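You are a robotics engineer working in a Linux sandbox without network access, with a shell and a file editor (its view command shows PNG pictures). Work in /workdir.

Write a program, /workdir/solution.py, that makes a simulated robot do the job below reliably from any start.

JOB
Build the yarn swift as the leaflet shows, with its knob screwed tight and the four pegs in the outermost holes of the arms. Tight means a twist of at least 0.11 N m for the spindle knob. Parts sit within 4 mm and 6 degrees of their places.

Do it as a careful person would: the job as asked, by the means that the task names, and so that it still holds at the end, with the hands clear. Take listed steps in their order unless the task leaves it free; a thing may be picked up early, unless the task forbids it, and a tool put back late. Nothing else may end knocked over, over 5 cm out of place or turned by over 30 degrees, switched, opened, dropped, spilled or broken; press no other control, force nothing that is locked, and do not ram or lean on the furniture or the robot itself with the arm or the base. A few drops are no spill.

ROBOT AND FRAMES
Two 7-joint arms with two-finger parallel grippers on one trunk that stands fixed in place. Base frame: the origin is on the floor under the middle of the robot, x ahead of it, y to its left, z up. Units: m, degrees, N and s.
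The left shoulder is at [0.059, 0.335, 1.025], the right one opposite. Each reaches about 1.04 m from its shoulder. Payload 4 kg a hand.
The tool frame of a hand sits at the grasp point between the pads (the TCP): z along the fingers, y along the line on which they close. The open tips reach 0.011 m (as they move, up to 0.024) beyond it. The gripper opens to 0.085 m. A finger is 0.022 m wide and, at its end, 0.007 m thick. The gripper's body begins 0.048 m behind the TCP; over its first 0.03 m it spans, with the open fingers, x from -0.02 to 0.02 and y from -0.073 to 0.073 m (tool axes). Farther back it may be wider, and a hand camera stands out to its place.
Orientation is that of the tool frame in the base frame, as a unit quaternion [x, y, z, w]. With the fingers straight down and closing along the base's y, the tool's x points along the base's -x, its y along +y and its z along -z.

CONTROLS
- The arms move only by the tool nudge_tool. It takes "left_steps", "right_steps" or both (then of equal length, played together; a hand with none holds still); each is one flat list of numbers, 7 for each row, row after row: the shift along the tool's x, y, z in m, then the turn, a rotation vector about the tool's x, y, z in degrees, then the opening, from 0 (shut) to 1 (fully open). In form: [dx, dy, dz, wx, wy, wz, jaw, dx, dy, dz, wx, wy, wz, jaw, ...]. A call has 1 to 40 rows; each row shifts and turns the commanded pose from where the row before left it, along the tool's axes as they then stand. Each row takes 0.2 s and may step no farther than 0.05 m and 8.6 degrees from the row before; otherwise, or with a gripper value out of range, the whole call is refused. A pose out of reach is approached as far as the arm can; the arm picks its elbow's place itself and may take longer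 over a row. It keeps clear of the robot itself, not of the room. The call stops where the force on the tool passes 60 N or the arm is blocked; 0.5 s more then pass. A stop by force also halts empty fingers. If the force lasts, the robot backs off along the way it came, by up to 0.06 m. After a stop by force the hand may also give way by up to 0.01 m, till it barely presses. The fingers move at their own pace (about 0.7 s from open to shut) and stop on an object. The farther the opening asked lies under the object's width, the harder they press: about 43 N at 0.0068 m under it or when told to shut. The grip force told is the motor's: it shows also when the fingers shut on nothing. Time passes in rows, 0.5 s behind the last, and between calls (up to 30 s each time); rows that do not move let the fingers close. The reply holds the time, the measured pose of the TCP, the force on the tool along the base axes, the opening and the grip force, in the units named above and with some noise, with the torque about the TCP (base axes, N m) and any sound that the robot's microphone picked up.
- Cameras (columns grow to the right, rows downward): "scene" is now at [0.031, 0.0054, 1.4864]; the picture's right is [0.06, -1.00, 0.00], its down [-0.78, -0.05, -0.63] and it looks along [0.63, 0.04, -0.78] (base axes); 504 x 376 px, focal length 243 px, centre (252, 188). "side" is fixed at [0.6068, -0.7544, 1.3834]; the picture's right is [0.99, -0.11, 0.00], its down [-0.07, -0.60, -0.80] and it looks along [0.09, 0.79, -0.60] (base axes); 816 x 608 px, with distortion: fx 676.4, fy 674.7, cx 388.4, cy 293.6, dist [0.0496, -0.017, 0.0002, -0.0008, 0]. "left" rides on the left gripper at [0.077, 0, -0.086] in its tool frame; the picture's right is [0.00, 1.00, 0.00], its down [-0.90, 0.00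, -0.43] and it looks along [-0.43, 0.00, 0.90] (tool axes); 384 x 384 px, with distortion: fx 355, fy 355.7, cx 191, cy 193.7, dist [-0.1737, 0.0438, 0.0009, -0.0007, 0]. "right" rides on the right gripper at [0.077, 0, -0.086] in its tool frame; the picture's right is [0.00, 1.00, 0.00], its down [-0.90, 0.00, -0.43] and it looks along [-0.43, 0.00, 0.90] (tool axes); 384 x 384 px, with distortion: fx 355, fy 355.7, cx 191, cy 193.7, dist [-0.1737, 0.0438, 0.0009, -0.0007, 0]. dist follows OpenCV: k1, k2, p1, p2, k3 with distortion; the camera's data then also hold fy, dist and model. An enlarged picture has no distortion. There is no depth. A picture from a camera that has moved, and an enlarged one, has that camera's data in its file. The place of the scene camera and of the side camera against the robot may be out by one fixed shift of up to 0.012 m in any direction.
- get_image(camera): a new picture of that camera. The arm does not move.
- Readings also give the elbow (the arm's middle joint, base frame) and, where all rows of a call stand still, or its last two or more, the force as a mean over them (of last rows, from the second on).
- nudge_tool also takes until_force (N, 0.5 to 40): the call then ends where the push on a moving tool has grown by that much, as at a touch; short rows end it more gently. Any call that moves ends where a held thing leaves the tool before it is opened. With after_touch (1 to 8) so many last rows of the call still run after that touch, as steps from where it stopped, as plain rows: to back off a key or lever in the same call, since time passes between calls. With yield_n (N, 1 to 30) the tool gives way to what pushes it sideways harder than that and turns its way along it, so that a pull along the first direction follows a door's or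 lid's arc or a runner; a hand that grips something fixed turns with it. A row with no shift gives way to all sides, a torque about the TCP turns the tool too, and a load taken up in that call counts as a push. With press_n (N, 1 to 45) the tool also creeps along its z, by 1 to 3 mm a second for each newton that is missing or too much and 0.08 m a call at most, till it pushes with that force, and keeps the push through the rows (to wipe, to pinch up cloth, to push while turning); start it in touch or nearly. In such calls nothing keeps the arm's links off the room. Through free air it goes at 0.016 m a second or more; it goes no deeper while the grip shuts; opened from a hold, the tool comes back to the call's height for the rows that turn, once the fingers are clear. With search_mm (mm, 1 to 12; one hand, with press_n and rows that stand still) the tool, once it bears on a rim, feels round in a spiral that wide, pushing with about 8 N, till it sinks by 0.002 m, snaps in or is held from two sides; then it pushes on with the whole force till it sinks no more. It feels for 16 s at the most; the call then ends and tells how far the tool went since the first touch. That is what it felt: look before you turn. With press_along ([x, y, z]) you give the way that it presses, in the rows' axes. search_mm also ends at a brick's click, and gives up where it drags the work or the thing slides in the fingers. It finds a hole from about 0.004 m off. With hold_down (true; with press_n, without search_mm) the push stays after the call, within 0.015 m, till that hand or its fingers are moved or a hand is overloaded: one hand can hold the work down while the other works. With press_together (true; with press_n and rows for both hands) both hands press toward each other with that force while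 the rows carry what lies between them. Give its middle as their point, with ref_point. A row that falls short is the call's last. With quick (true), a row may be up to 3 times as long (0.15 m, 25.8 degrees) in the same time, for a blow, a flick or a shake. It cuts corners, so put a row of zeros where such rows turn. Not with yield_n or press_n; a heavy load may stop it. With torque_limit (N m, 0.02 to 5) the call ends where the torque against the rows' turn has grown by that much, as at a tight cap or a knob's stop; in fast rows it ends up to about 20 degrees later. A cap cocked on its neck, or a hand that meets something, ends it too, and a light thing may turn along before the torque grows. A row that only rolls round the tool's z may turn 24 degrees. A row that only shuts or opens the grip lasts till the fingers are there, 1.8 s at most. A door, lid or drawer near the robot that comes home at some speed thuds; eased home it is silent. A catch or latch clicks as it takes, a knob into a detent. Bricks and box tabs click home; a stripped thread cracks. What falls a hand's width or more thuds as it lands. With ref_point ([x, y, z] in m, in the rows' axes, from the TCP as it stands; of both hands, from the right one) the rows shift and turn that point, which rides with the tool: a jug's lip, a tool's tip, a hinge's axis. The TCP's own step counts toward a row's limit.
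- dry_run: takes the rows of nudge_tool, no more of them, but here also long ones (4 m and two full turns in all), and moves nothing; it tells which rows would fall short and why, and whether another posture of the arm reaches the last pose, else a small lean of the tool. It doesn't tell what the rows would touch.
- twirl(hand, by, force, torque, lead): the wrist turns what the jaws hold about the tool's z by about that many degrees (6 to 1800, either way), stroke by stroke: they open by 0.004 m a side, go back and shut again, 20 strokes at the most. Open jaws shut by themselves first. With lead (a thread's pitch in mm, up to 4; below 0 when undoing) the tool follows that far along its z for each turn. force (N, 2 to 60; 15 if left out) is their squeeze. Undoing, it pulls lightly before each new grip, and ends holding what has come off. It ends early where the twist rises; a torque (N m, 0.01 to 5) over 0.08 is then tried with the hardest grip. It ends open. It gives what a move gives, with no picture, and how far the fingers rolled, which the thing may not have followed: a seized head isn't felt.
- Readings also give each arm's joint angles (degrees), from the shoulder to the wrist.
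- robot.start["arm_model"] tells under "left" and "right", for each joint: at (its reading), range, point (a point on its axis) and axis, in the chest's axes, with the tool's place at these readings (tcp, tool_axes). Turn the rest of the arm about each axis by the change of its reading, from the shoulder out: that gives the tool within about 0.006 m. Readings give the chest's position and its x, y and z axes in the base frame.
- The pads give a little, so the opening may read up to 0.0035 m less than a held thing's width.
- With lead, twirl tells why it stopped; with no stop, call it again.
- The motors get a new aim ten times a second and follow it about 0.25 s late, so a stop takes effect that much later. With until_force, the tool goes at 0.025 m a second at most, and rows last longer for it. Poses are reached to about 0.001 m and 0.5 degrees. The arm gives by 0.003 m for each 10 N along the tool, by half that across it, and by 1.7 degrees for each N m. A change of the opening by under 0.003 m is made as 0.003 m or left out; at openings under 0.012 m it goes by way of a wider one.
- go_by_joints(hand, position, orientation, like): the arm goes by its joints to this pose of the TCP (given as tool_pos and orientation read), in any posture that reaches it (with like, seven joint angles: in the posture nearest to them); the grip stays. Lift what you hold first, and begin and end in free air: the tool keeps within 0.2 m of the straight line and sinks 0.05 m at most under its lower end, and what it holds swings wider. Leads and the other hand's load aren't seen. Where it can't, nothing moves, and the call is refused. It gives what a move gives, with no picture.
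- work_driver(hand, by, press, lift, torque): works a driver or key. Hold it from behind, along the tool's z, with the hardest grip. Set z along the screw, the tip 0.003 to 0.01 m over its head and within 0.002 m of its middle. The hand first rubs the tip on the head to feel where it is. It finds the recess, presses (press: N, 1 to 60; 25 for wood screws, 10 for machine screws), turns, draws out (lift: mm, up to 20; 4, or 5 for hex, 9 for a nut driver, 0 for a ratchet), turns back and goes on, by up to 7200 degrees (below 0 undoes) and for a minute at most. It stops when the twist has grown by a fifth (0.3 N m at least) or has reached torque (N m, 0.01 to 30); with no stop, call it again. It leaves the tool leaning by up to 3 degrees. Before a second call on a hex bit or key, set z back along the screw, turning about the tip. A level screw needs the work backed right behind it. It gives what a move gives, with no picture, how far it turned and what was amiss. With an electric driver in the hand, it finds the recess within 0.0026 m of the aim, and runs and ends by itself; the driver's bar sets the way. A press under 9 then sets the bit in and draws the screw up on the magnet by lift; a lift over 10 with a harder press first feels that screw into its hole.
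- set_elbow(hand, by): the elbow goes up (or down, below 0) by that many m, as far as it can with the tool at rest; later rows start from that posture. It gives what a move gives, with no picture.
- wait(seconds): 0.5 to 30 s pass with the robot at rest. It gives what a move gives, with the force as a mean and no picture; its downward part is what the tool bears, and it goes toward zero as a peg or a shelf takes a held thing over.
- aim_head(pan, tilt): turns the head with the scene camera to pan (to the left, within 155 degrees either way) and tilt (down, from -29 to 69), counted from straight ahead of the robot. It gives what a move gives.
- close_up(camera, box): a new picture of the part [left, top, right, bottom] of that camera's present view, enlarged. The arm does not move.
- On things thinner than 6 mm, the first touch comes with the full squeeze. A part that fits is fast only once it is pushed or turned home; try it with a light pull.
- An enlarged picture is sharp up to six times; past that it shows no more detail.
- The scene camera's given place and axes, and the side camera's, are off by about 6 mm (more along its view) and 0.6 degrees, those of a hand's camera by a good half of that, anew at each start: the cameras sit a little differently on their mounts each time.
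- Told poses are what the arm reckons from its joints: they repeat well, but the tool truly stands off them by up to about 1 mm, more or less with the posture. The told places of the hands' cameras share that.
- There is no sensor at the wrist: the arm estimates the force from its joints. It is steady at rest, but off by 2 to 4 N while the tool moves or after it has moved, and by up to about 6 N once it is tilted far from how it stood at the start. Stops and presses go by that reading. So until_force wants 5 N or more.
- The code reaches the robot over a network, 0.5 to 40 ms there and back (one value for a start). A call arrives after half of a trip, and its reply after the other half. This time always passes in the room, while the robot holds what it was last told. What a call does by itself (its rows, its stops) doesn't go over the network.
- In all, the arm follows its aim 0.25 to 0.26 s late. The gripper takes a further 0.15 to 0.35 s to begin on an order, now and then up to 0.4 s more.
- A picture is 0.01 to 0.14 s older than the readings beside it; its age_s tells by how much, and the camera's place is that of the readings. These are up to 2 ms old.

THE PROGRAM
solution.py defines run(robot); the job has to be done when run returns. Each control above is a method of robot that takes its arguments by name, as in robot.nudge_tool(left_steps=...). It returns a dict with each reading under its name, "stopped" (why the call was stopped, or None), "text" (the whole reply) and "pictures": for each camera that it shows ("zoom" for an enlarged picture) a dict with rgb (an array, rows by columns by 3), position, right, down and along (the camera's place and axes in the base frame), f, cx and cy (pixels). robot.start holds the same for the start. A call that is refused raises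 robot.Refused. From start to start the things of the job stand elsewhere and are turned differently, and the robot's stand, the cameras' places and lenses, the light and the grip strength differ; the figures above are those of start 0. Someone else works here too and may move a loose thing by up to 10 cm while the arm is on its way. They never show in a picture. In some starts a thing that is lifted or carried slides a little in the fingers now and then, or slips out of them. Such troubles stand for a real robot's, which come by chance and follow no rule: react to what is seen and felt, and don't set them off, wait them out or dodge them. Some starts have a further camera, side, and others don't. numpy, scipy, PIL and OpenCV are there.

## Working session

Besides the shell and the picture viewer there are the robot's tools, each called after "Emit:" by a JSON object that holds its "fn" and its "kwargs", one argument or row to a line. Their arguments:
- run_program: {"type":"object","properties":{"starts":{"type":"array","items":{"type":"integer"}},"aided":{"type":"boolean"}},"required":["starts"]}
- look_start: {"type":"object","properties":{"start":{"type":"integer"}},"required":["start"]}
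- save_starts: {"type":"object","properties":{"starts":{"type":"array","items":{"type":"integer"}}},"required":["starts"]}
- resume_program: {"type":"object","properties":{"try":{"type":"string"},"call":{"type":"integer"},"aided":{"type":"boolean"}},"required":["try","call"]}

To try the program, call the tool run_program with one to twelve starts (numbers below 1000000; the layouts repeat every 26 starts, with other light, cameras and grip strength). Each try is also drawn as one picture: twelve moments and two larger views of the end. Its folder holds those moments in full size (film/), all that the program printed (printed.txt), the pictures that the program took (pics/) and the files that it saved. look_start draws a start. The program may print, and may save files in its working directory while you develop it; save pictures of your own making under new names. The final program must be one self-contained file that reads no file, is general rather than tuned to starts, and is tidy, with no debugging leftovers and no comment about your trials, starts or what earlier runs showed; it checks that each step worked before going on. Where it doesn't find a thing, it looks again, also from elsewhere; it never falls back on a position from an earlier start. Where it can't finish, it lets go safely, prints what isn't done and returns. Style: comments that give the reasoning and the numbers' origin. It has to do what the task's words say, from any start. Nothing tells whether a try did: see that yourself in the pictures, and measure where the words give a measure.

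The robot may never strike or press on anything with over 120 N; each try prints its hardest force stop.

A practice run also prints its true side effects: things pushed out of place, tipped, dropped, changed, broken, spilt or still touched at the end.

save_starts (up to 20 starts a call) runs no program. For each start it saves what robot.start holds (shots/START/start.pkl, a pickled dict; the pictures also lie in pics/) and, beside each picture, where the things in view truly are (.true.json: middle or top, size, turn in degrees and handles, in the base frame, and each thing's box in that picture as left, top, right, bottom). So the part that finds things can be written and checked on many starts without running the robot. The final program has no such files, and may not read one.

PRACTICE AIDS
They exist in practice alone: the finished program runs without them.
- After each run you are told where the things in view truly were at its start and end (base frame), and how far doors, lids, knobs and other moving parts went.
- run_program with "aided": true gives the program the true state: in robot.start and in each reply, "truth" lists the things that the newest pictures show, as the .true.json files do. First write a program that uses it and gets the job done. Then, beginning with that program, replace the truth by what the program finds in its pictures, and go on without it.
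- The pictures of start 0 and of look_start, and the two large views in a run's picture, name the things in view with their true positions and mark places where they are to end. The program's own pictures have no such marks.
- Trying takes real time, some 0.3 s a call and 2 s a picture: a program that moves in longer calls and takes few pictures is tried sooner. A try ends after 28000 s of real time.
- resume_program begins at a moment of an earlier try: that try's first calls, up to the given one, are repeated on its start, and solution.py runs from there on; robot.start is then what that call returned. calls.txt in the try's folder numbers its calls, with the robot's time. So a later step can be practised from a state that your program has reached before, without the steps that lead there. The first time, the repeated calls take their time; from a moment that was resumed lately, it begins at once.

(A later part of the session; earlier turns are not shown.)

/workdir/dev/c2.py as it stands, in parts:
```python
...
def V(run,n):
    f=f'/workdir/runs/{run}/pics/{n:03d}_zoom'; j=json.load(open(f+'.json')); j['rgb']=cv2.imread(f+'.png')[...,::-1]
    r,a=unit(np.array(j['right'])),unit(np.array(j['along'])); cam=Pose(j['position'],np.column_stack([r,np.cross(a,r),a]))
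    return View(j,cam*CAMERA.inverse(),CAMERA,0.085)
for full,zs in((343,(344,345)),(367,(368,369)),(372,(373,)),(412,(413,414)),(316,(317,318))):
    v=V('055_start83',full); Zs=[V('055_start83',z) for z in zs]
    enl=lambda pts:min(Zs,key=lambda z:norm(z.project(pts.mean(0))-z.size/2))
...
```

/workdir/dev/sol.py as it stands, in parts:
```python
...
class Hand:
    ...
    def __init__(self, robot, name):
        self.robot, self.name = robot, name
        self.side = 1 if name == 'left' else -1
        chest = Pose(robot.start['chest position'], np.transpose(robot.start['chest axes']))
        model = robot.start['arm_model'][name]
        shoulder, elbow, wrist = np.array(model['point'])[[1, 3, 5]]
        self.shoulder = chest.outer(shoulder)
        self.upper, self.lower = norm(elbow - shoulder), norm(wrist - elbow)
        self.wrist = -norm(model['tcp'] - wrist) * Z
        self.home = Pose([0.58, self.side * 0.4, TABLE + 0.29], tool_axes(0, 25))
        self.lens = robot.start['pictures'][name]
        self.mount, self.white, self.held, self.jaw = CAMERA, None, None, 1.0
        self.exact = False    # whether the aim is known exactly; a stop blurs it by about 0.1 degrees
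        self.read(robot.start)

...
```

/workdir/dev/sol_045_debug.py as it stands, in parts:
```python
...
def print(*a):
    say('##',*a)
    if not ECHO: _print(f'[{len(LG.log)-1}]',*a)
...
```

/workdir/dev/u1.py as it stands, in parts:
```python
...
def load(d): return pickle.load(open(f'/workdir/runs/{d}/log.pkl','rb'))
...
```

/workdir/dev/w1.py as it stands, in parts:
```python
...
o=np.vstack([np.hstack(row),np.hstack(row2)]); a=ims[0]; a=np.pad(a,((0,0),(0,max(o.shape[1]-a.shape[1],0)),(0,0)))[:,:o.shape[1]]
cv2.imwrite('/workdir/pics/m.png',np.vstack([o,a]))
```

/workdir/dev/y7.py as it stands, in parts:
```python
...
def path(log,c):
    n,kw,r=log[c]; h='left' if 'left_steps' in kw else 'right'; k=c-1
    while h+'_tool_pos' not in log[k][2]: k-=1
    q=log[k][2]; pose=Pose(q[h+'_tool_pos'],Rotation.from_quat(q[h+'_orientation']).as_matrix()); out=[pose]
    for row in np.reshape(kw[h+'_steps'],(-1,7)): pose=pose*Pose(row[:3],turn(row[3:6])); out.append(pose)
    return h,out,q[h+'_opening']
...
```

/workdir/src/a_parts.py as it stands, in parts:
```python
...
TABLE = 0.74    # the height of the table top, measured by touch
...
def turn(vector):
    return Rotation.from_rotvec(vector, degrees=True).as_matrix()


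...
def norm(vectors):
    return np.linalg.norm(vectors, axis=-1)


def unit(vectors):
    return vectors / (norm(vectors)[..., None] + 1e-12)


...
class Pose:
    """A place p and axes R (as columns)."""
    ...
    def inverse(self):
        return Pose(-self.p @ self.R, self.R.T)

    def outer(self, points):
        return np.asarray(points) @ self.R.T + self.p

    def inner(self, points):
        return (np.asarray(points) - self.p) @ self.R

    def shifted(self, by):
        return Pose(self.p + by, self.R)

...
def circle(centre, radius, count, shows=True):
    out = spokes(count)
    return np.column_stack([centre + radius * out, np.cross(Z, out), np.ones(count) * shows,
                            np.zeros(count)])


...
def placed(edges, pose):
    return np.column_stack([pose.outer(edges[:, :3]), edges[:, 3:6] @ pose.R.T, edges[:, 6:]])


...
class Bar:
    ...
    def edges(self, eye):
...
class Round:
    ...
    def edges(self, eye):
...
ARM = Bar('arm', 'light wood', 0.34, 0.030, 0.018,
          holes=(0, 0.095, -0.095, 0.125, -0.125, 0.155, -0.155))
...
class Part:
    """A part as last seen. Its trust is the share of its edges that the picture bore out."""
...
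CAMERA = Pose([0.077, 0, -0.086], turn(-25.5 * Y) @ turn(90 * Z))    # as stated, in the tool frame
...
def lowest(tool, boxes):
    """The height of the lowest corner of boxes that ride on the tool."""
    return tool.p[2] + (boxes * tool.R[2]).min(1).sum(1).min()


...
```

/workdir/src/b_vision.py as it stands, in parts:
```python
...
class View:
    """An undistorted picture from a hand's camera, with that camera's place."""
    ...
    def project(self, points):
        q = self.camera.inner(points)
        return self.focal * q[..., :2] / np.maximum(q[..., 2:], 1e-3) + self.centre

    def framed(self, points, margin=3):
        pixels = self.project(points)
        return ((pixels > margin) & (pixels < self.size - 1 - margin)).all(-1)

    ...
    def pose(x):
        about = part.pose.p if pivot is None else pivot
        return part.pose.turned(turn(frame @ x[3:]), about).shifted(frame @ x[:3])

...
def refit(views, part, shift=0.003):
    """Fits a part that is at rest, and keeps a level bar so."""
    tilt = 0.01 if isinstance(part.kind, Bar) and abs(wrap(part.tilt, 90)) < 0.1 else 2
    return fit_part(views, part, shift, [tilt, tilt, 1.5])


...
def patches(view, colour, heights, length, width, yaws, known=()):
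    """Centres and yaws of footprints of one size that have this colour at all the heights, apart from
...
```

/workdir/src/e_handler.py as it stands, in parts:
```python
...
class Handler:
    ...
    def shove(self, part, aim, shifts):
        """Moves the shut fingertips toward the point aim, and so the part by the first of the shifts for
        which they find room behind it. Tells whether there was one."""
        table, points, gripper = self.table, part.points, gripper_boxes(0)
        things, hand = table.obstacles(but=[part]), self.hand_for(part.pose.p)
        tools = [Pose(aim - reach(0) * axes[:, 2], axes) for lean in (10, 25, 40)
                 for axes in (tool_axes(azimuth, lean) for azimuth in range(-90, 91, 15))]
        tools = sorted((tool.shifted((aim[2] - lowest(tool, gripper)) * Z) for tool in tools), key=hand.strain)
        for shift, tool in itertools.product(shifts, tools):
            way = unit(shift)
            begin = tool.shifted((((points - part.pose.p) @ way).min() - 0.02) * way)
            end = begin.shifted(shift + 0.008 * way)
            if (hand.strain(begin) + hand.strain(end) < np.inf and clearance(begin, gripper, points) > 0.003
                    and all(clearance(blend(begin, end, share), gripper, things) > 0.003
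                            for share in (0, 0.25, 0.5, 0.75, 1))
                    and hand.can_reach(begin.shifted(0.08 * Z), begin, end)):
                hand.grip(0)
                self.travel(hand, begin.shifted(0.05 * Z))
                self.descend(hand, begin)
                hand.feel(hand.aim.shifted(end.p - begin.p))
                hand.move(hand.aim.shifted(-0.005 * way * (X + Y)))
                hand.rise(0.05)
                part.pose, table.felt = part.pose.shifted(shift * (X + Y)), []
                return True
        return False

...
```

```bash
cd /workdir && cat src/b_vision.py
```

```text
# ----------------------------------------------------------------------------------- vision

# Colours as (log G, log R/G, log B/G) less those of the table top in the same picture, which
# takes out exposure and colour cast. They are medians over many pictures; second entries are the
# same surface in shade, a third one with a sheen. Brightness scatters four to five times as much as hue.
COLOURS = [('table', (0, 0, 0)), ('table', (-0.45, 0, 0)),
           ('floor', (-0.45, 0.11, 0.03)),
           ('light wood', (-0.25, 0.17, -0.23)), ('light wood', (-0.55, 0.2, -0.28)),
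           ('dark wood', (-1.0, 0.27, -0.14)), ('dark wood', (-1.45, 0.22, -0.08)),
           ('dark wood', (-0.9, 0.17, -0.01)),
           ('white', (0.15, -0.07, 0.13)), ('white', (-0.15, -0.07, 0.13)),
           ('purple', (-0.85, 0.39, 0.7)), ('purple', (-1.4, 0.33, 0.6)),
           ('board', (-0.85, -0.13, 0.21)),
           ('black', (-1.4, -0.07, 0.19))]
COLOUR_SCATTER = np.array([0.22, 0.045, 0.06])
NEAREST, LEAFLET = 0.49, 0.92    # how far ahead the table begins, and the leaflet's stand on it


class View:
    """An undistorted picture from a hand's camera, with that camera's place."""

    def __init__(self, picture, tool, mount, opening, held=None):
        self.rgb = picture['rgb'].astype(np.float32)
        self.focal = picture['f']
        self.centre = np.array([picture['cx'], picture['cy']]) - 0.5
        self.size = np.array(self.rgb.shape[1::-1])
        self.tool, self.camera, self.opening, self.held = tool, tool * mount, opening, held
        self.labels = self.white = None
        self.screens = []    # further parts that are known to stand in the way of the eye

    def project(self, points):
        q = self.camera.inner(points)
        return self.focal * q[..., :2] / np.maximum(q[..., 2:], 1e-3) + self.centre

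    def framed(self, points, margin=3):
        pixels = self.project(points)
        return ((pixels > margin) & (pixels < self.size - 1 - margin)).all(-1)

    def shows(self, part):
        return np.mean(self.framed(part.points) & ~self.hidden(part.points)) > 0.9

    def overlaps(self, part, other):
        """Whether the middle of part lies on other in this picture."""
        return norm(self.project(other.points) - self.project(part.pose.p)).min() < 6

    def hidden(self, points, by_held=True):
        """Which points lie behind the fingers, behind what they hold or behind a screen."""
        blocks = [(self.tool, low - 0.0005, high + 0.0005)
                  for low, high in finger_boxes(self.opening)]
        blocks += [(part.pose, -part.kind.half, part.kind.half) for part in self.screens]
        if self.held and by_held:
            half = self.held.kind.half + 0.001
            blocks.append((self.tool * self.held.pose, -half, half))
        result = np.zeros(len(points), bool)
        for frame, low, high in blocks:
            eye = frame.inner(self.camera.p)
            sight = frame.inner(points) - eye + 1e-9
            a, b = (low - eye) / sight, (high - eye) / sight
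            enters, leaves = np.minimum(a, b).max(1), np.maximum(a, b).min(1)
            result |= (enters < np.minimum(leaves, 1)) & (leaves > 0)
        return result

    def mask(self, colour):
        """The pixels that show the given colour; for None, those not covered by the fingers."""
        if self.labels is None:
            grid = np.indices(self.rgb.shape[:2]).reshape(2, -1).T[:, ::-1]
            rays = np.column_stack([(grid - self.centre) / self.focal, np.ones(len(grid))])
            free = ~self.hidden(self.camera.outer(rays)).reshape(self.rgb.shape[:2])
            self.free = cv2.erode(free.astype(np.uint8), np.ones((5, 5))) > 0
            red, green, blue = np.log(cv2.GaussianBlur(self.rgb, (0, 0), 0.7) + 4).transpose(2, 0, 1)
            tone = np.dstack([green, red - green, blue - green])
            if self.white is None:    # from high above, the table makes up most of the brighter half
                self.white = np.median(tone[self.free & (green > np.median(green[self.free]))], 0)
            self.labels = np.argmin([norm((tone - self.white - c) / COLOUR_SCATTER) for _, c in COLOURS], 0)
        wanted = np.array([colour in (name, None) for name, _ in COLOURS])
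        return (wanted[self.labels] & self.free).astype(np.float32)

    def coloured(self, part):
        """The share of a part's place in this picture that has its colour, but for 4 mm of blurred rim."""
        points = part.pose.outer(part.kind.body * (1 - 0.004 / part.kind.half).clip(0))
        points = points[self.framed(points) & ~self.hidden(points)]
        column, row = np.rint(self.project(points)).astype(int).T
        return self.mask(part.kind.colour)[row, column].sum() / max(len(points), 1)

    def from_above(self, image, plane, pitch, shape):
        """Resamples an image of this view onto a grid that starts at the origin of plane."""
        local = self.camera.inverse() * plane
        lens = np.array([[self.focal, 0, self.centre[0]], [0, self.focal, self.centre[1]], Z])
        warp = lens @ np.column_stack([local.R[:, :2] * pitch, local.p])
        return cv2.warpPerspective(image, warp, shape, flags=cv2.INTER_LINEAR | cv2.WARP_INVERSE_MAP)

    def across(self, edges, span):
        """Edge strength along each sample's normal, in half pixels from -span to span."""
        pixels = self.project(edges[:, :3])
        along = unit(self.project(edges[:, :3] + 1e-4 * edges[:, 3:6]) - pixels)
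        normal = along[:, ::-1] * [1, -1]
        steps = np.arange(-span - 1, span + 1.1, 0.5)
        profile = 0
        for aside in (-1.5, 0, 1.5):
            q = np.float32((pixels + aside * along)[:, None] + steps[:, None] * normal[:, None])
            profile += cv2.remap(self.rgb, q[..., 0], q[..., 1], cv2.INTER_CUBIC,
                                 borderMode=cv2.BORDER_REPLICATE) / 3
        change = profile[:, 4:] - profile[:, :-4]
        level = (profile[:, 4:] + profile[:, :-4]).mean(2) / 2
        side = edges[:, 7:]
        strength = np.where(side == 0, norm(change) / np.sqrt(3), change.mean(2) * side).clip(0)
        return pixels, normal, strength, strength / (level + 20)


def fit(views, model, scatter, usable):
    """Fits a model's edges to pictures.

    model(x, view) gives the edge samples for the parameters x, which are expected within about
    scatter of zero; usable(points, view) tells which samples are in sight. Returns x and the
    support: the share of samples that end on a clear edge.
    """
    scatter = np.array(scatter, float)
    random = np.random.default_rng(0)
    u = np.zeros(len(scatter))    # x in units of scatter
    for search in (1.0, 0.25, 0, 0):
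        samples, slopes, slack = [], [], []
        for view in views:
            edges = model(u * scatter, view)
            keep = (edges[:, 6] > 0) & view.framed(edges[:, :3]) & usable(edges[:, :3], view)
            if keep.any():
                pixels, normal, *_ = view.across(edges[keep], 0)
                moved = [view.project(model(u * scatter + step, view)[keep, :3]) - pixels
                         for step in 0.01 * np.diag(scatter)]
                # A sample that jumps has changed over from one edge to another, and tells nothing.
                slopes.append(100 * ((np.array(moved) * normal).sum(2) * (norm(moved) < 1)).T)
                samples.append((view, edges[keep]))
                # Rims are polygons and corners a little rounded: 0.25 mm of slack, or a pixel.
                slack.append(np.maximum(1, 0.00025 * view.focal / norm(edges[keep, :3] - view.camera.p)))
        if sum(map(len, slack)) < 16:
            return u * scatter, 0.0
        slopes, slack = np.vstack(slopes), np.concatenate(slack)
        sway = np.percentile(norm(slopes), 80)
        span = int(np.clip(3 * search * sway, 3 * slack.max() + 1, 80))
        strength, contrast = map(np.vstack, zip(*[v.across(e, span)[2:] for v, e in samples]))
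        step = best_step(contrast, slopes, u, search, sway, random) if search else 0 * u
        offsets, clear = nearest_edges(strength, contrast, slopes @ step, slack)
        for _ in range(6):    # least squares in which stray edges lose their weight
            weight = clear * (2 / slack / (1 + (1.5 * (offsets - slopes @ step) / slack) ** 2)) ** 2
            step = np.linalg.solve(slopes.T * weight @ slopes + np.eye(len(u)),
                                   slopes.T @ (weight * offsets) - u)
        u = u + step
    return u * scatter, np.mean((abs(offsets - slopes @ step) < slack) & (clear > 0.25))


def best_step(contrast, slopes, u, search, sway, random):
    """A random search, from coarse to fine, for the step that puts most samples on edges."""
    count, width = contrast.shape
    best = np.zeros((1, len(u)))
    for spread in search * 1.3 * 0.45 ** np.arange(5):
        score = cv2.GaussianBlur(np.float32(contrast.clip(0, 0.25)), (0, 1),
                                 max(1.5, 0.3 * spread * sway))
        score = np.pad(score / (score.max() + 1e-6), ((0, 0), (1, 1)))
        tries = best[random.integers(len(best), size=1200)]
        tries = np.vstack([best, tries + spread * random.standard_normal(tries.shape)])
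        columns = np.rint(2 * tries @ slopes.T + (width + 1) / 2).astype(int).clip(0, width + 1)
        merit = score[np.arange(count), columns].mean(1) - 0.004 * ((u + tries) ** 2).sum(1)
        best = tries[np.argsort(-merit)[:20]]
    return best[0]


def nearest_edges(strength, contrast, expected, slack):
    """For each sample, where the strong edge next to its expected offset lies, and how clear."""
    rows, last = np.arange(len(strength)), strength.shape[1] - 1
    offsets = (np.arange(last + 1) - last / 2) / 2
    peaks = np.zeros_like(strength)
    peaks[:, 1:-1] = strength[:, 1:-1] * (strength[:, 1:-1] >= np.maximum(strength[:, :-2], strength[:, 2:]))
    near = np.exp(-0.5 * ((offsets - expected[:, None]) / (1.5 * slack[:, None])) ** 2)
    at = (peaks * near).argmax(1).clip(1, last - 1)
    a, b, c = (strength[rows, at + i] for i in (-1, 0, 1))
    fraction = ((c - a) / np.maximum(2 * b - a - c, 1e-6)).clip(-1, 1) / 4
    return offsets[at] + fraction, (contrast[rows, at] / 0.15).clip(0, 1) ** 2


def fit_part(views, part, shift, tilt, frame=np.eye(3), pivot=None, held=False):
    """A part's pose made exact. It may have been out by shift along the axes of frame, and by tilt
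    round them at the pivot. A held part's pose is in the tool frame."""
    def pose(x):
        about = part.pose.p if pivot is None else pivot
        return part.pose.turned(turn(frame @ x[3:]), about).shifted(frame @ x[:3])

    def model(x, view):
        place = view.tool * pose(x) if held else pose(x)
        return placed(part.kind.edges(place.inner(view.camera.p)), place)

    scatter = np.concatenate([np.ones(3) * shift, np.ones(3) * tilt])
    x, support = fit(views, model, scatter, lambda points, view: ~view.hidden(points, not held))
    return Part(part.kind, pose(x), support)


def refit(views, part, shift=0.003):
    """Fits a part that is at rest, and keeps a level bar so."""
    tilt = 0.01 if isinstance(part.kind, Bar) and abs(wrap(part.tilt, 90)) < 0.1 else 2
    return fit_part(views, part, shift, [tilt, tilt, 1.5])


def settle(views, part):
    """Fits a part that may have been dropped or pushed about: it may lean on something, lie on its
    side or on its head, or lie higher than the table, which is nearer along the line of sight."""
    kind, over = part.kind, Pose(0 * Z, turn(180 * X))
    best = refit(views, part, 0.004)
    if best.trust < 0.75 or part.tilt > 45:
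        postures = [part.pose.R]
        if kind is PEG and part.tilt > 45:
            postures.append(part.pose.R @ over.R)
        elif kind in (SPACER, WASHER, KNOB):
            postures += [turn(tilt * way) for tilt, count in ((20, 6), (50, 12), (90, 12))
                         for way in spokes(count)]
        sight = between(Z, unit(views[0].camera.p - part.pose.p))
        for axes in postures:
            rough = fit_part(views, Part(kind, Pose(part.pose.p, axes)), [0.004, 0.004, 0.015], 6, sight)
            best = max(best, rough, key=lambda found: found.trust + 0.05 * (found.tilt < 6))
        sunk = max(TABLE - best.points[:, 2].min(), 0)    # depth is what one picture tells worst
        best.pose = best.pose.shifted(sight[:, 2] * sunk / sight[2, 2])
    axis = best.pose.R[:, 2]
    if kind is KNOB and best.tilt < 45:
        upper_end = Pose(best.pose.p + np.sign(axis[2]) * kind.half[2] * axis, best.pose.R)
        if (fit_part(views, Part(Mouth, upper_end), 0.001, 0.01).trust > 0.5) == (axis[2] > 0):
            best.pose = best.pose * over
    # Where both ends are alike, the top is the one that the hand can raise: the upper or the nearer.
    elif kind in (SPACER, WASHER) and axis @ (Z - 0.3 * X) < 0:
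        best.pose = best.pose * over
    return best


def fit_mount(views):
    """Where the camera truly sits on the hand, from how the finger pads look to it.

    It may be some 3 mm and 0.3 degrees off its stated place, and each opening 0.2 mm off its reading.
    """
    def mount(x):
        return Pose(CAMERA.p + x[:3], turn(x[3:6]) @ CAMERA.R)

    def model(x, view):
        pads = pad_edges(view.opening + x[6 + views.index(view)])
        return placed(pads, view.camera * mount(x).inverse())

    x, support = fit(views, model, [0.003] * 3 + [0.3] * 3 + [0.0002] * len(views),
                     lambda points, view: True)
    return mount(x), support


def patches(view, colour, heights, length, width, yaws, known=()):
    """Centres and yaws of footprints of one size that have this colour at all the heights, apart from
    where the known bars are."""
    pitch = min(0.003, width / 8)
    count = int(0.66 / pitch)
    inner = (round(length / pitch) | 1, round(width / pitch) | 1)
    outer = (inner[0] + 6, inner[1] + 6)
    share = np.prod(inner) / np.prod(outer)
    image = np.dstack([view.mask(colour), view.mask(None)])
    for bar in known:
        corners = view.project(bar.pose.outer(lattice(-bar.kind.half, bar.kind.half, 1)))
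        cv2.fillConvexPoly(image, cv2.convexHull(np.int32(corners.round())), (0, 1))
    found = []
    for yaw in yaws:
        plane = Pose(view.camera.p * (X + Y), turn(yaw * Z)) * Pose(-pitch * count / 2 * (X + Y))
        plan = np.min([view.from_above(image, plane.shifted(h * Z), pitch, (count, count))
                       for h in heights], 0)
        inside, whole = cv2.blur(plan, inner), cv2.blur(plan, outer)
        around = (whole[..., 0] - share * inside[..., 0]) / (1 - share)
        # Filled with the colour and with little of it around; what is out of sight counts half.
        score = (inside[..., 0] + (1 - inside[..., 1]) / 2 - around) * (inside[..., 1] > 0.6)
        rows, columns = np.nonzero((score > 0.5) & (score >= cv2.dilate(score, np.ones((7, 7)))))
        found += [(score[r, c], plane.outer([c * pitch, r * pitch, 0]), yaw)
                  for r, c in zip(rows, columns)]
    kept = []
    for _, centre, yaw in sorted(found, key=lambda f: -f[0]):
        room = np.array([length, width]) * 0.75
        if not any((abs(Pose(c, turn(y * Z)).inner(centre)[:2]) < room).all() for c, y in kept):
            kept.append((centre, yaw))
    return kept


def find_bars(view, choices, enlarge):
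    """The bars whose laps a view from high above shows. Which of the choices (kind, roll) each one is
    shows only in an enlarged picture: the feet differ by the spindle's tip, the arms by their laps."""
    model = choices[0][0]
    found = []
    for centre, yaw in patches(view, model.colour, (TABLE + 0.008, TABLE + model.height),
                               model.length, model.width, range(0, 180, 3)):
        guess = Pose(centre + (TABLE + 0.004 + model.height / 2) * Z, turn(yaw * Z))
        marks = guess.outer([-0.04 * X, 0.04 * X, SPINDLE * Z * (model is FOOT)])
        if not view.framed(marks, 20).all():
            continue
        lap = enlarge(marks)
        fits = [refit([view, lap], Part(kind, guess * Pose(0 * Z, turn(roll * X))), 0.004)
                for kind, roll in choices]
        if model is FOOT:
            tip = fit_part([lap], Part(Tip, fits[0].pose * Pose(SPINDLE * Z)), 0.0025, 0.01)
            bar = fits[0] if tip.trust > 0.5 else fits[1]
        else:
            bar = max(fits, key=lambda bar: refit([lap], bar, 0.001).trust)
        if bar.trust < 0.6:    # after a fall, it may lean on something or stand on its narrow side
            raised = guess.shifted((model.width - model.height) / 2 * Z)
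            fits = [refit([view, lap], Part(bar.kind, raised * Pose(0 * Z, turn(roll * X))), 0.004)
                    for roll in (90, -90)]
            bar = max(settle([view, lap], bar), *fits, key=lambda bar: bar.trust - 0.1 * bar.on_edge)
        found.append(bar)
    return found


def spot_rounds(view, kind, known):
    """Rough guesses at the turned parts of one kind that a view from high above shows."""
    # Pegs stand in their rack, washers lie on posts, the others on a board or on the table.
    bottom = TABLE + (0.022 if kind is PEG else 0.014 if kind is WASHER else 0.003)
    side = 0.85 * kind.width    # a square of about the circle's area
    bars = [part for part in known if isinstance(part.kind, Bar) and part.kind.colour == kind.colour]
    spots = patches(view, kind.colour, (bottom + 0.003, bottom + kind.height - 0.003), side, side, [0], bars)
    poses = [Pose(centre + (bottom + kind.height / 2) * Z) for centre, _ in spots]
    if kind is PEG:    # only a peg looks quite different when it has fallen over
        lying = patches(view, kind.colour, [TABLE + 0.011], kind.height, kind.width, range(0, 180, 6))
        poses += [Pose(centre + (TABLE + 0.011) * Z, turn(yaw * Z) @ turn(90 * Y)) for centre, yaw in lying]
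    # The leaflet's pictures pass for any part but a peg.
    return [Part(kind, pose) for pose in poses
            if NEAREST < pose.p[0] and (pose.p[0] < LEAFLET - 0.04 or kind is PEG)]
```

```bash
cd /workdir && cat src/a_parts.py; cat dev/x7.py; cat dev/build.sh
```

```text
"""Builds the yarn swift in the order of its leaflet.

Spindle foot, cross foot, spacer, washer, arm with its notch up, arm with its notch down, washer,
knob, four pegs. Every part goes through the same round: find it by its colour from above, fit a
model of its edges to closer pictures, grip it where the hand has room, measure how it lies in the
fingers, and measure its place on the swift with the same camera, so that the camera's errors
cancel. Lengths are in metres and angles in degrees.
"""
import functools
import itertools

import cv2
import numpy as np
from scipy.spatial.transform import Rotation

X, Y, Z = np.eye(3)
TABLE = 0.74    # the height of the table top, measured by touch
BOARD = 0.006    # thickness of the two boards that the parts are laid out on


class Trouble(Exception):
    """A step did not work out; it may be tried again."""


class FellShort(Trouble):
    """An arm has come to the end of a joint's range on its way."""


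class Lost(Trouble):
    """A part has not been found anywhere on the table."""


# ---------------------------------------------------------------------------------- geometry

def turn(vector):
    return Rotation.from_rotvec(vector, degrees=True).as_matrix()


def turn_vector(matrix):
    return Rotation.from_matrix(matrix).as_rotvec(degrees=True)


def norm(vectors):
    return np.linalg.norm(vectors, axis=-1)


def unit(vectors):
    return vectors / (norm(vectors)[..., None] + 1e-12)


def wrap(angle, period):
    return (angle + period / 2) % period - period / 2


def bearing(vector):
    return np.degrees(np.arctan2(vector[1], vector[0]))


def heading(angle):
    return turn(angle * Z) @ X


def between(a, b):
    """The shortest turn that takes direction a to direction b."""
    axis = np.cross(a, b)
    return turn(unit(axis) * np.degrees(np.arctan2(norm(axis), a @ b)))


def tool_axes(azimuth, lean):
    """Fingers down, the camera's side facing azimuth, the fingertips leaning that way by lean."""
    return turn(azimuth * Z) @ turn(-lean * Y) @ np.diag([1.0, -1.0, -1.0])


class Pose:
    """A place p and axes R (as columns)."""

    def __init__(self, p, R=np.eye(3)):
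        self.p, self.R = np.array(p, float), R

    def __mul__(self, other):
        return Pose(self.outer(other.p), self.R @ other.R)

    def inverse(self):
        return Pose(-self.p @ self.R, self.R.T)

    def outer(self, points):
        return np.asarray(points) @ self.R.T + self.p

    def inner(self, points):
        return (np.asarray(points) - self.p) @ self.R

    def shifted(self, by):
        return Pose(self.p + by, self.R)

    def turned(self, matrix, about):
        return Pose(about + matrix @ (self.p - about), matrix @ self.R)


def blend(a, b, share):
    """The pose part of the way from a to b."""
    return Pose(a.p + share * (b.p - a.p), a.R @ turn(share * turn_vector(a.R.T @ b.R)))


def lattice(low, high, pitch):
    axes = [np.linspace(a, b, int(np.ceil((b - a) / pitch)) + 1) for a, b in zip(low, high)]
    return np.stack(np.meshgrid(*axes, indexing='ij'), -1).reshape(-1, len(axes))


# ------------------------------------------------------------------------------ edge models
# An edge sample is a row: point (3), tangent (3), whether it shows (0 or 1), and which side is
# the brighter one (+1 or -1, or 0 where that depends on the background).

def line(a, b, count, shows=True, side=0):
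    a, b = np.array(a, float), np.array(b, float)
    points = a + (np.arange(count)[:, None] + 0.5) / count * (b - a)
    return np.column_stack([points, np.tile([*unit(b - a), shows, side], (count, 1))])


def spokes(count):
    angles = (np.arange(count) + 0.5) * 2 * np.pi / count
    return np.column_stack([np.cos(angles), np.sin(angles), np.zeros(count)])


def circle(centre, radius, count, shows=True):
    out = spokes(count)
    return np.column_stack([centre + radius * out, np.cross(Z, out), np.ones(count) * shows,
                            np.zeros(count)])


def rim(eye, height, up, radius, fillet, count):
    """The rim at the upper (up = 1) or lower end of a cylinder round the z axis.

    A sharp rim shows unless both of its faces look away. A rounded one shows only as an outline,
    which lies one fillet radius off the fillet's centre line, square to the line of sight.
    """
    out = spokes(count)
    edges = circle((height - up * fillet) * Z, radius - fillet, count)
    sight = eye - edges[:, :3]
    cap, wall = up * sight[:, 2] > 0, (sight * out).sum(1) > fillet
    edges[:, 6] = cap != wall if fillet else cap | wall
    across = unit(np.cross(edges[:, 3:6], sight))
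    edges[:, :3] += fillet * across * np.sign(across @ (up * Z) + (across * out).sum(1))[:, None]
    return edges


def bore(eye, x, low, high, radius, count):
    """Both mouths of a hole along z; the far one as far as it shows through the near one."""
    near, far = (high, low) if eye[2] > low else (low, high)
    mouth, back = circle([x, 0, near], radius, count), circle([x, 0, far], radius, count)
    through = back[:, :3] + (eye - back[:, :3]) * (near - far) / (eye[2] - far)
    back[:, 6] = norm(through[:, :2] - [x, 0]) < radius
    mouth[:, 6] = not low < eye[2] < high
    return np.vstack([mouth, back])


def flanks(eye, low, high, radius, count):
    """The two straight outlines of a cylinder round the z axis."""
    distance = max(norm(eye[:2]), radius)
    half = np.degrees(np.arccos(radius / distance))
    feet = [radius * heading(bearing(eye) + s * half) for s in (1, -1)]
    return np.vstack([line(f + low * Z, f + high * Z, count, half > 20) for f in feet])


def placed(edges, pose):
    return np.column_stack([pose.outer(edges[:, :3]), edges[:, 3:6] @ pose.R.T, edges[:, 6:]])


# ------------------------------------------------------------------------------------ parts
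# The sizes are those of the kit, measured in close pictures and by the gripper's opening.

class Bar:
    """A wooden bar: x along it, z toward the open side of the half lap in its middle."""
    tenon = 0.0

    def __init__(self, name, colour, length, width, height, holes=()):
        self.name, self.colour, self.holes = name, colour, holes
        self.length, self.width, self.height = length, width, height
        self.half = np.array([length, width, height]) / 2
        self.body = lattice(-self.half, self.half, 0.006)

    def edges(self, eye):
        a, b, c = self.half
        up = 1 if eye[2] > 0 else -1
        edges = []
        for s in (1, -1):
            # Where a side face is in sight, the outline is that face's far edge.
            level = -up if s * eye[1] > b else up
            for end in (1, -1):
                edges.append(line([end * (b + 0.002), s * b, level * c],
                                  [end * (a - 0.002), s * b, level * c], int(a / 0.005)))
            middle = min(level * c, 0)
            edges.append(line([0.003 - b, s * b, middle], [b - 0.003, s * b, middle], 6))
            level = -up if s * eye[0] > a else up
            edges.append(line([s * a, 0.003 - b, level * c], [s * a, b - 0.003, level * c], 10))
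            # The lap's shoulder, or the seam behind it: both are darker toward the middle.
            lap = s * (b + 0.0005)
            edges.append(line([lap, 0.003 - b, up * c], [lap, b - 0.003, up * c], 10 + 4 * up,
                              side=-s * up))
        for x in self.holes:    # a peg's hole of 10 mm, or the spindle's of 9.4 mm in the lap
            edges.append(bore(eye, x, -c, c, 0.005, 16) if x else bore(eye, x, -c, 0, 0.0047, 32))
        face, side = np.vstack(edges), self.profile(eye)
        (face if abs(eye[1]) > abs(eye[2]) else side)[:, 6] = 0
        return np.vstack([face, side])

    def profile(self, eye):
        """Seen from a narrow side: the outline of that side, with the lap cut out of it."""
        a, b, c = self.half
        near = np.copysign(b, eye[1])
        edges = []
        for s in (1, -1):
            # Where a broad face is in sight, the outline is that face's far edge.
            for begin, end, z in ((0, a, -c), (b, a, c), (0, b, 0)):
                y = -near if (eye[2] - z) * (1 if z >= 0 else -1) > 0 else near
                edges.append(line([s * (begin + 0.002), y, z], [s * (end - 0.002), y, z], 16))
            edges += [line([s * a, near, 0.002 - c], [s * a, near, c - 0.002], 10),
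                      line([s * b, near, 0.002], [s * b, near, c - 0.002], 10)]
        return np.vstack(edges)


class Round:
    """A turned part: z along its axis, upward as it is built in."""

    def __init__(self, name, colour, width, height, bore=0.0, fillet=0.0, tenon=0.0):
        self.name, self.colour, self.width, self.height = name, colour, width, height
        self.bore, self.fillet, self.tenon = bore, fillet, tenon
        self.half = np.array([width, width, height]) / 2
        levels = lattice([-height / 2], [height / 2], 0.006) * Z
        disc = np.vstack([spokes(20), spokes(8) / 2, 0 * Z]) * width / 2
        self.body = (levels[:, None] + disc).reshape(-1, 3)

    def edges(self, eye):
        radius, _, c = self.half
        edges = [rim(eye, c, 1, radius, self.fillet, 48), rim(eye, -c, -1, radius, 0, 48),
                 flanks(eye, -c, c - self.fillet, radius, int(self.height / 0.004))]
        if self.bore:    # its mouths are chamfered by 0.6 mm
            edges += [bore(eye, 0, 0.0006 - c, c - 0.0006, self.bore, 20),
                      circle(np.sign(eye[2]) * c * Z, self.bore + 0.0006, 20, abs(eye[2]) > c)]
        if self.tenon:    # from steeply above, the shoulder hides it
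            edges.append(flanks(eye, 0.002 - c - self.tenon, -c - 0.004, 0.0045, 12))
            edges[-1][:, 6] *= eye[2] < 0.8 * norm(eye[:2])
        return np.vstack(edges)


class Tip:
    """The spindle's end: a flat of 6.2 mm, chamfered out to the 8 mm thread."""

    @staticmethod
    def edges(eye):
        return np.vstack([circle(0 * Z, 0.0031, 32), rim(eye, -0.002, 1, 0.004, 0.0002, 32)])


class Mouth:
    """The hole in the knob's underside."""

    @staticmethod
    def edges(_):
        return circle(0 * Z, 0.0046, 32)


FOOT = Bar('spindle foot', 'dark wood', 0.26, 0.036, 0.024)
CROSS = Bar('cross foot', 'dark wood', 0.26, 0.036, 0.024, holes=(0,))
ARM = Bar('arm', 'light wood', 0.34, 0.030, 0.018,
          holes=(0, 0.095, -0.095, 0.125, -0.125, 0.155, -0.155))
RACK = Bar('peg rack', 'light wood', 0.21, 0.030, 0.017)
UNSEEN = Bar('whatever a fingertip has met', None, 0.022, 0.007, 0.002)
SPACER = Round('spacer', 'dark wood', 0.034, 0.030, bore=0.0046)
WASHER = Round('washer', 'white', 0.032, 0.006, bore=0.0046)
KNOB = Round('knob', 'black', 0.030, 0.022, fillet=0.004)
PEG = Round('peg', 'purple', 0.016, 0.0755, fillet=0.0025, tenon=0.0145)
SPINDLE = 0.086    # the spindle's tip over the middle of its foot
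KIT = {FOOT: 1, CROSS: 1, ARM: 2, SPACER: 1, WASHER: 2, KNOB: 1, PEG: 4}
FOOT.body = np.vstack([FOOT.body, lattice([-0.003, -0.003, 0], [0.003, 0.003, SPINDLE], 0.006)])
PEG.body = np.vstack([PEG.body, lattice([-0.003, -0.003, -0.052], [0.003, 0.003, -0.041], 0.006)])


class Part:
    """A part as last seen. Its trust is the share of its edges that the picture bore out."""

    def __init__(self, kind, pose, trust=1.0):
        self.kind, self.pose, self.trust = kind, pose, trust

    @property
    def points(self):
        return self.pose.outer(self.kind.body)

    @property
    def yaw(self):
        return bearing(self.pose.R[:, 0])

    @property
    def flipped(self):
        return isinstance(self.kind, Bar) and self.pose.R[2, 2] < 0

    @property
    def on_edge(self):
        return isinstance(self.kind, Bar) and self.tilt > 45

    @property
    def tilt(self):
        return np.degrees(np.arccos(min(abs(self.pose.R[2, 2]), 1)))

    @property
    def girth(self):
        """Of a part given in the tool frame: how far it keeps the fingers apart."""
        return self.kind.height if abs(self.pose.R[1, 2]) > 0.7 else self.kind.width

    def gap(self, other):
        return norm(self.points[:, None] - other.points).min()

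    def levelled(self):
        """The same, but level and on the table where it is within the error of measuring from that."""
        axis, pose = self.pose.R[:, 2], self.pose
        level = between(axis, unit(axis * (Z if self.tilt < 45 else X + Y)))
        if norm(turn_vector(level)) < min(6, np.degrees(0.003 / self.kind.half.max())):
            pose = pose.turned(level, pose.p)
        gap = pose.outer(self.kind.body)[:, 2].min() - TABLE
        return Part(self.kind, pose.shifted(-gap * Z * (abs(gap) < 0.002)), self.trust)


# ---------------------------------------------------------------------------------- gripper

CAMERA = Pose([0.077, 0, -0.086], turn(-25.5 * Y) @ turn(90 * Z))    # as stated, in the tool frame
WIDEST = 0.085
LET_GO = 0.016    # by how much the fingers open to let go of a part


def reach(opening):
    """How far the fingertips stand out beyond the TCP. They swing on links of 57 mm."""
    return 0.024 - 0.0572 + np.sqrt(0.0572 ** 2 - (opening / 2 - 0.006) ** 2)


def finger_boxes(opening):
    """Pad, its backing and the links of both fingers, as (low corner, high corner)."""
    w, e = opening / 2, reach(opening)
    one = np.array([[[-0.011, w, e - 0.0375], [0.011, w + 0.007, e]],
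                    [[-0.011, w + 0.004, e - 0.0375], [0.011, w + 0.014, e - 0.009]],
                    [[-0.02, w, e - 0.075], [0.02, w + 0.031, e - 0.036]]])
    return np.vstack([one, np.sort(one * [1, -1, 1], axis=1)])


# The gripper's body, the wrist with the box on its back, and the camera.
BODY_BOXES = np.array([[[-0.02, -0.073, -0.078], [0.02, 0.073, -0.048]],
                       [[-0.04, -0.066, -0.10], [0.04, 0.066, -0.07]],
                       [[-0.065, -0.05, -0.30], [0.06, 0.05, -0.10]],
                       [[0.05, -0.024, -0.125], [0.10, 0.024, -0.075]]])


def gripper_boxes(*openings):
    return np.vstack([*map(finger_boxes, openings), BODY_BOXES])


def lowest(tool, boxes):
    """The height of the lowest corner of boxes that ride on the tool."""
    return tool.p[2] + (boxes * tool.R[2]).min(1).sum(1).min()


def clearance(frame, boxes, points):
    """How near boxes that ride on a frame come to the points."""
    q = frame.inner(points)
    q = q[norm(q - q.clip(boxes.min((0, 1)), boxes.max((0, 1)))) < 0.03]
    return norm(q - q.clip(boxes[:, :1], boxes[:, 1:])).min(initial=0.03)


def pad_edges(opening):
    """What the hand's own camera sees of the pads: the grey side of each, and its far outline."""
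    e = reach(opening)
    root, tip = e - 0.0375, e - 0.0037    # the rounded corners hide the last 3.7 mm
    edges = []
    for s in (1, -1):
        face, inner, outer = s * (opening / 2 + np.array([0, 0.00155, 0.0066]))
        a, b = inner + s * 0.0008, outer - s * 0.0008
        edges += [line([0.011, inner, e - 0.007], [0.011, inner, root + 0.002], 20, side=s),
                  line([0.011, outer, e - 0.02], [0.011, outer, root + 0.004], 10, side=-s),
                  line([0.011, a, tip], [0.011, b, tip], 12),
                  line([0.011, a, root], [0.011, b, root], 8, side=s),
                  line([-0.011, face, e - 0.007], [-0.011, face, root + 0.001], 20, side=-s),
                  line([-0.011, face + s * 0.0005, root], [-0.011, face + s * 0.003, root], 8,
                       side=-s)]
    return np.vstack(edges)

def run(robot):
    import pickle
    st=dict(pickle.load(open('/workdir/runs/054_start70/log.pkl','rb'))[0][2]); st.update({k:v for k,v in robot.start.items() if k!='pictures'})
    class R:
        start=st; Refused=robot.Refused
        def __getattr__(s,n): return getattr(robot,n)
    h=Hand(R(),'left'); h.jaw=0.0
    def truth():
        t=robot.get_image(camera='scene')['truth']; t=t['things'] if isinstance(t,dict) else t
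        return [x for x in t if x['name']=='yarn peg'],[x for x in t if x['name']=='swift arm'],[x for x in t if x['name']=='spindle foot'][0]
    pegs,arms,foot=truth(); peg=min(pegs,key=lambda p:norm(p['centre']-h.pose.p)); inhand=h.pose.inner(peg['centre'])
    sign=1
    for k,err in enumerate(ERRS):
        hub=np.array(foot['centre']); p=h.aim.outer(inhand); r0=norm((p-hub)[:2]); b0=bearing(p-hub); way=[]
        for s in np.linspace(0,1,62):
            q=hub+(r0+s*(0.155+err/1000-r0))*heading(b0+s*90*sign); q[2]=p[2]
            way.append(h.aim.turned(turn(s*TW*sign*Z),p).shifted(q-p))
        h.move(*way); sign=-sign; old=hub
        pegs,arms,foot=truth()
        bad=[(x['centre'],x['tilt']) for x in pegs if x['tilt']>6 or not .845<x['centre'][2]<.851]
        print(k,err,'foot',((foot['centre']-old)*1000).round()[:2],'bad',bad,flush=True)
        if bad: break
TW=-45; ERRS=[4,-4]*8
#!/bin/bash
cd /workdir; cat src/[a-z]_*.py > dev/sol.py
if [ -n "$1" ]; then cat dev/sol.py "$@" > solution.py; else cp dev/sol.py solution.py; fi
```

```bash
cd /workdir && cat > dev/e13.py <<'EOF'
import sys; sys.path.insert(0,'dev'); from ed import *
sub(E,'''        tools = sorted((tool.shifted((aim[2] - lowest(tool, gripper)) * Z) for tool in tools), key=hand.strain)
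        for shift, tool in itertools.product(shifts, tools):
''','''        tools = [tool.shifted((aim[2] - lowest(tool, gripper)) * Z) for tool in tools]
        for shift, tool in itertools.product(shifts, sorted(tools, key=hand.strain)):
''')
EOF
python3 dev/e13.py && dev/build.sh && cat > dev/c3.py <<'EOF'
from u1 import *
import json
def V(run,n):
    f=f'/workdir/runs/{run}/pics/{n:03d}_zoom'; j=json.load(open(f+'.json')); j['rgb']=cv2.imread(f+'.png')[...,::-1]
    r,a=unit(np.array(j['right'])),unit(np.array(j['along'])); cam=Pose(j['position'],np.column_stack([r,np.cross(a,r),a]))
    return View(j,cam*CAMERA.inverse(),CAMERA,0.085)
ims=[]
for full,zs in((343,(344,345)),(367,(368,369)),(372,(373,)),(412,(413,414)),(316,(317,318))):
    view=V('055_start83',full); Zs=[V('055_start83',z) for z in zs]
    enl=lambda pts:min(Zs,key=lambda z:norm(z.project(pts.mean(0))-z.size/2))
    model=ARM
    for centre, yaw in patches(view, model.colour, (TABLE + 0.008, TABLE + model.height), model.length, model.width, range(0, 180, 3)):
        guess = Pose(centre + (TABLE + 0.004 + model.height / 2) * Z, turn(yaw * Z))
        marks = guess.outer([-0.04 * X, 0.04 * X, 0*Z])
        if not view.framed(marks, 20).all(): continue
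        lap=enl(marks)
        raised = guess.shifted((model.width - model.height) / 2 * Z)
        fits = [refit([view, lap], Part(ARM, raised * Pose(0 * Z, turn(roll * X))), 0.004) for roll in (90, -90)]
        print(full,(centre*1000).round(),[(b.pose.R[:,2].round(1).tolist(),round(float(b.trust),2),round(float(refit([lap],b,0.001).trust),2)) for b in fits])
        if max(b.trust for b in fits)>.6:
            im=lap.rgb[...,::-1].astype(np.uint8).copy()
            for b,col in zip(fits,((0,0,255),(255,0,0))):
                e=placed(ARM.edges(b.pose.inner(lap.camera.p)),b.pose); e=e[e[:,6]>0]
                for p in lap.project(e[:,:3]): cv2.circle(im,tuple(int(x) for x in p.round()),1,col,-1)
            ims.append(cv2.resize(im,(400,400)))
cv2.imwrite('/workdir/pics/m.png',np.hstack(ims))
EOF
python3 dev/c3.py
```

```text
343 [697. 352.   0.] [([0.0, -1.0, -0.0], 0.48, 0.46), ([-0.0, 1.0, 0.0], 0.42, 0.42)]
343 [678. 264.   0.] [([0.0, -1.0, -0.0], 0.99, 1.0), ([-0.0, 1.0, -0.0], 0.81, 0.76)]
367 [688. 352.   0.] [([0.0, -1.0, 0.0], 0.48, 0.39), ([-0.0, 1.0, 0.0], 0.51, 0.43)]
367 [676. 258.   0.] [([0.0, -1.0, 0.0], 0.99, 1.0), ([0.0, 1.0, 0.0], 0.62, 0.76)]
372 [696. 273.   0.] [([0.0, -1.0, -0.0], 0.96, 0.9), ([-0.0, 1.0, -0.0], 0.57, 0.48)]
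412 [690. 355.   0.] [([0.0, -1.0, -0.0], 0.48, 0.45), ([-0.0, 1.0, -0.0], 0.43, 0.46)]
412 [679. 267.   0.] [([0.0, -1.0, -0.0], 0.93, 0.9), ([-0.0, 1.0, -0.0], 0.94, 0.91)]
316 [686. 289.   0.] [([0.0, -1.0, -0.0], 0.51, 0.25), ([-0.0, 1.0, -0.0], 0.6, 0.49)]
316 [697. 355.   0.] [([0.0, -1.0, 0.0], 0.42, 0.45), ([-0.0, 1.0, 0.0], 0.51, 0.46)]
```

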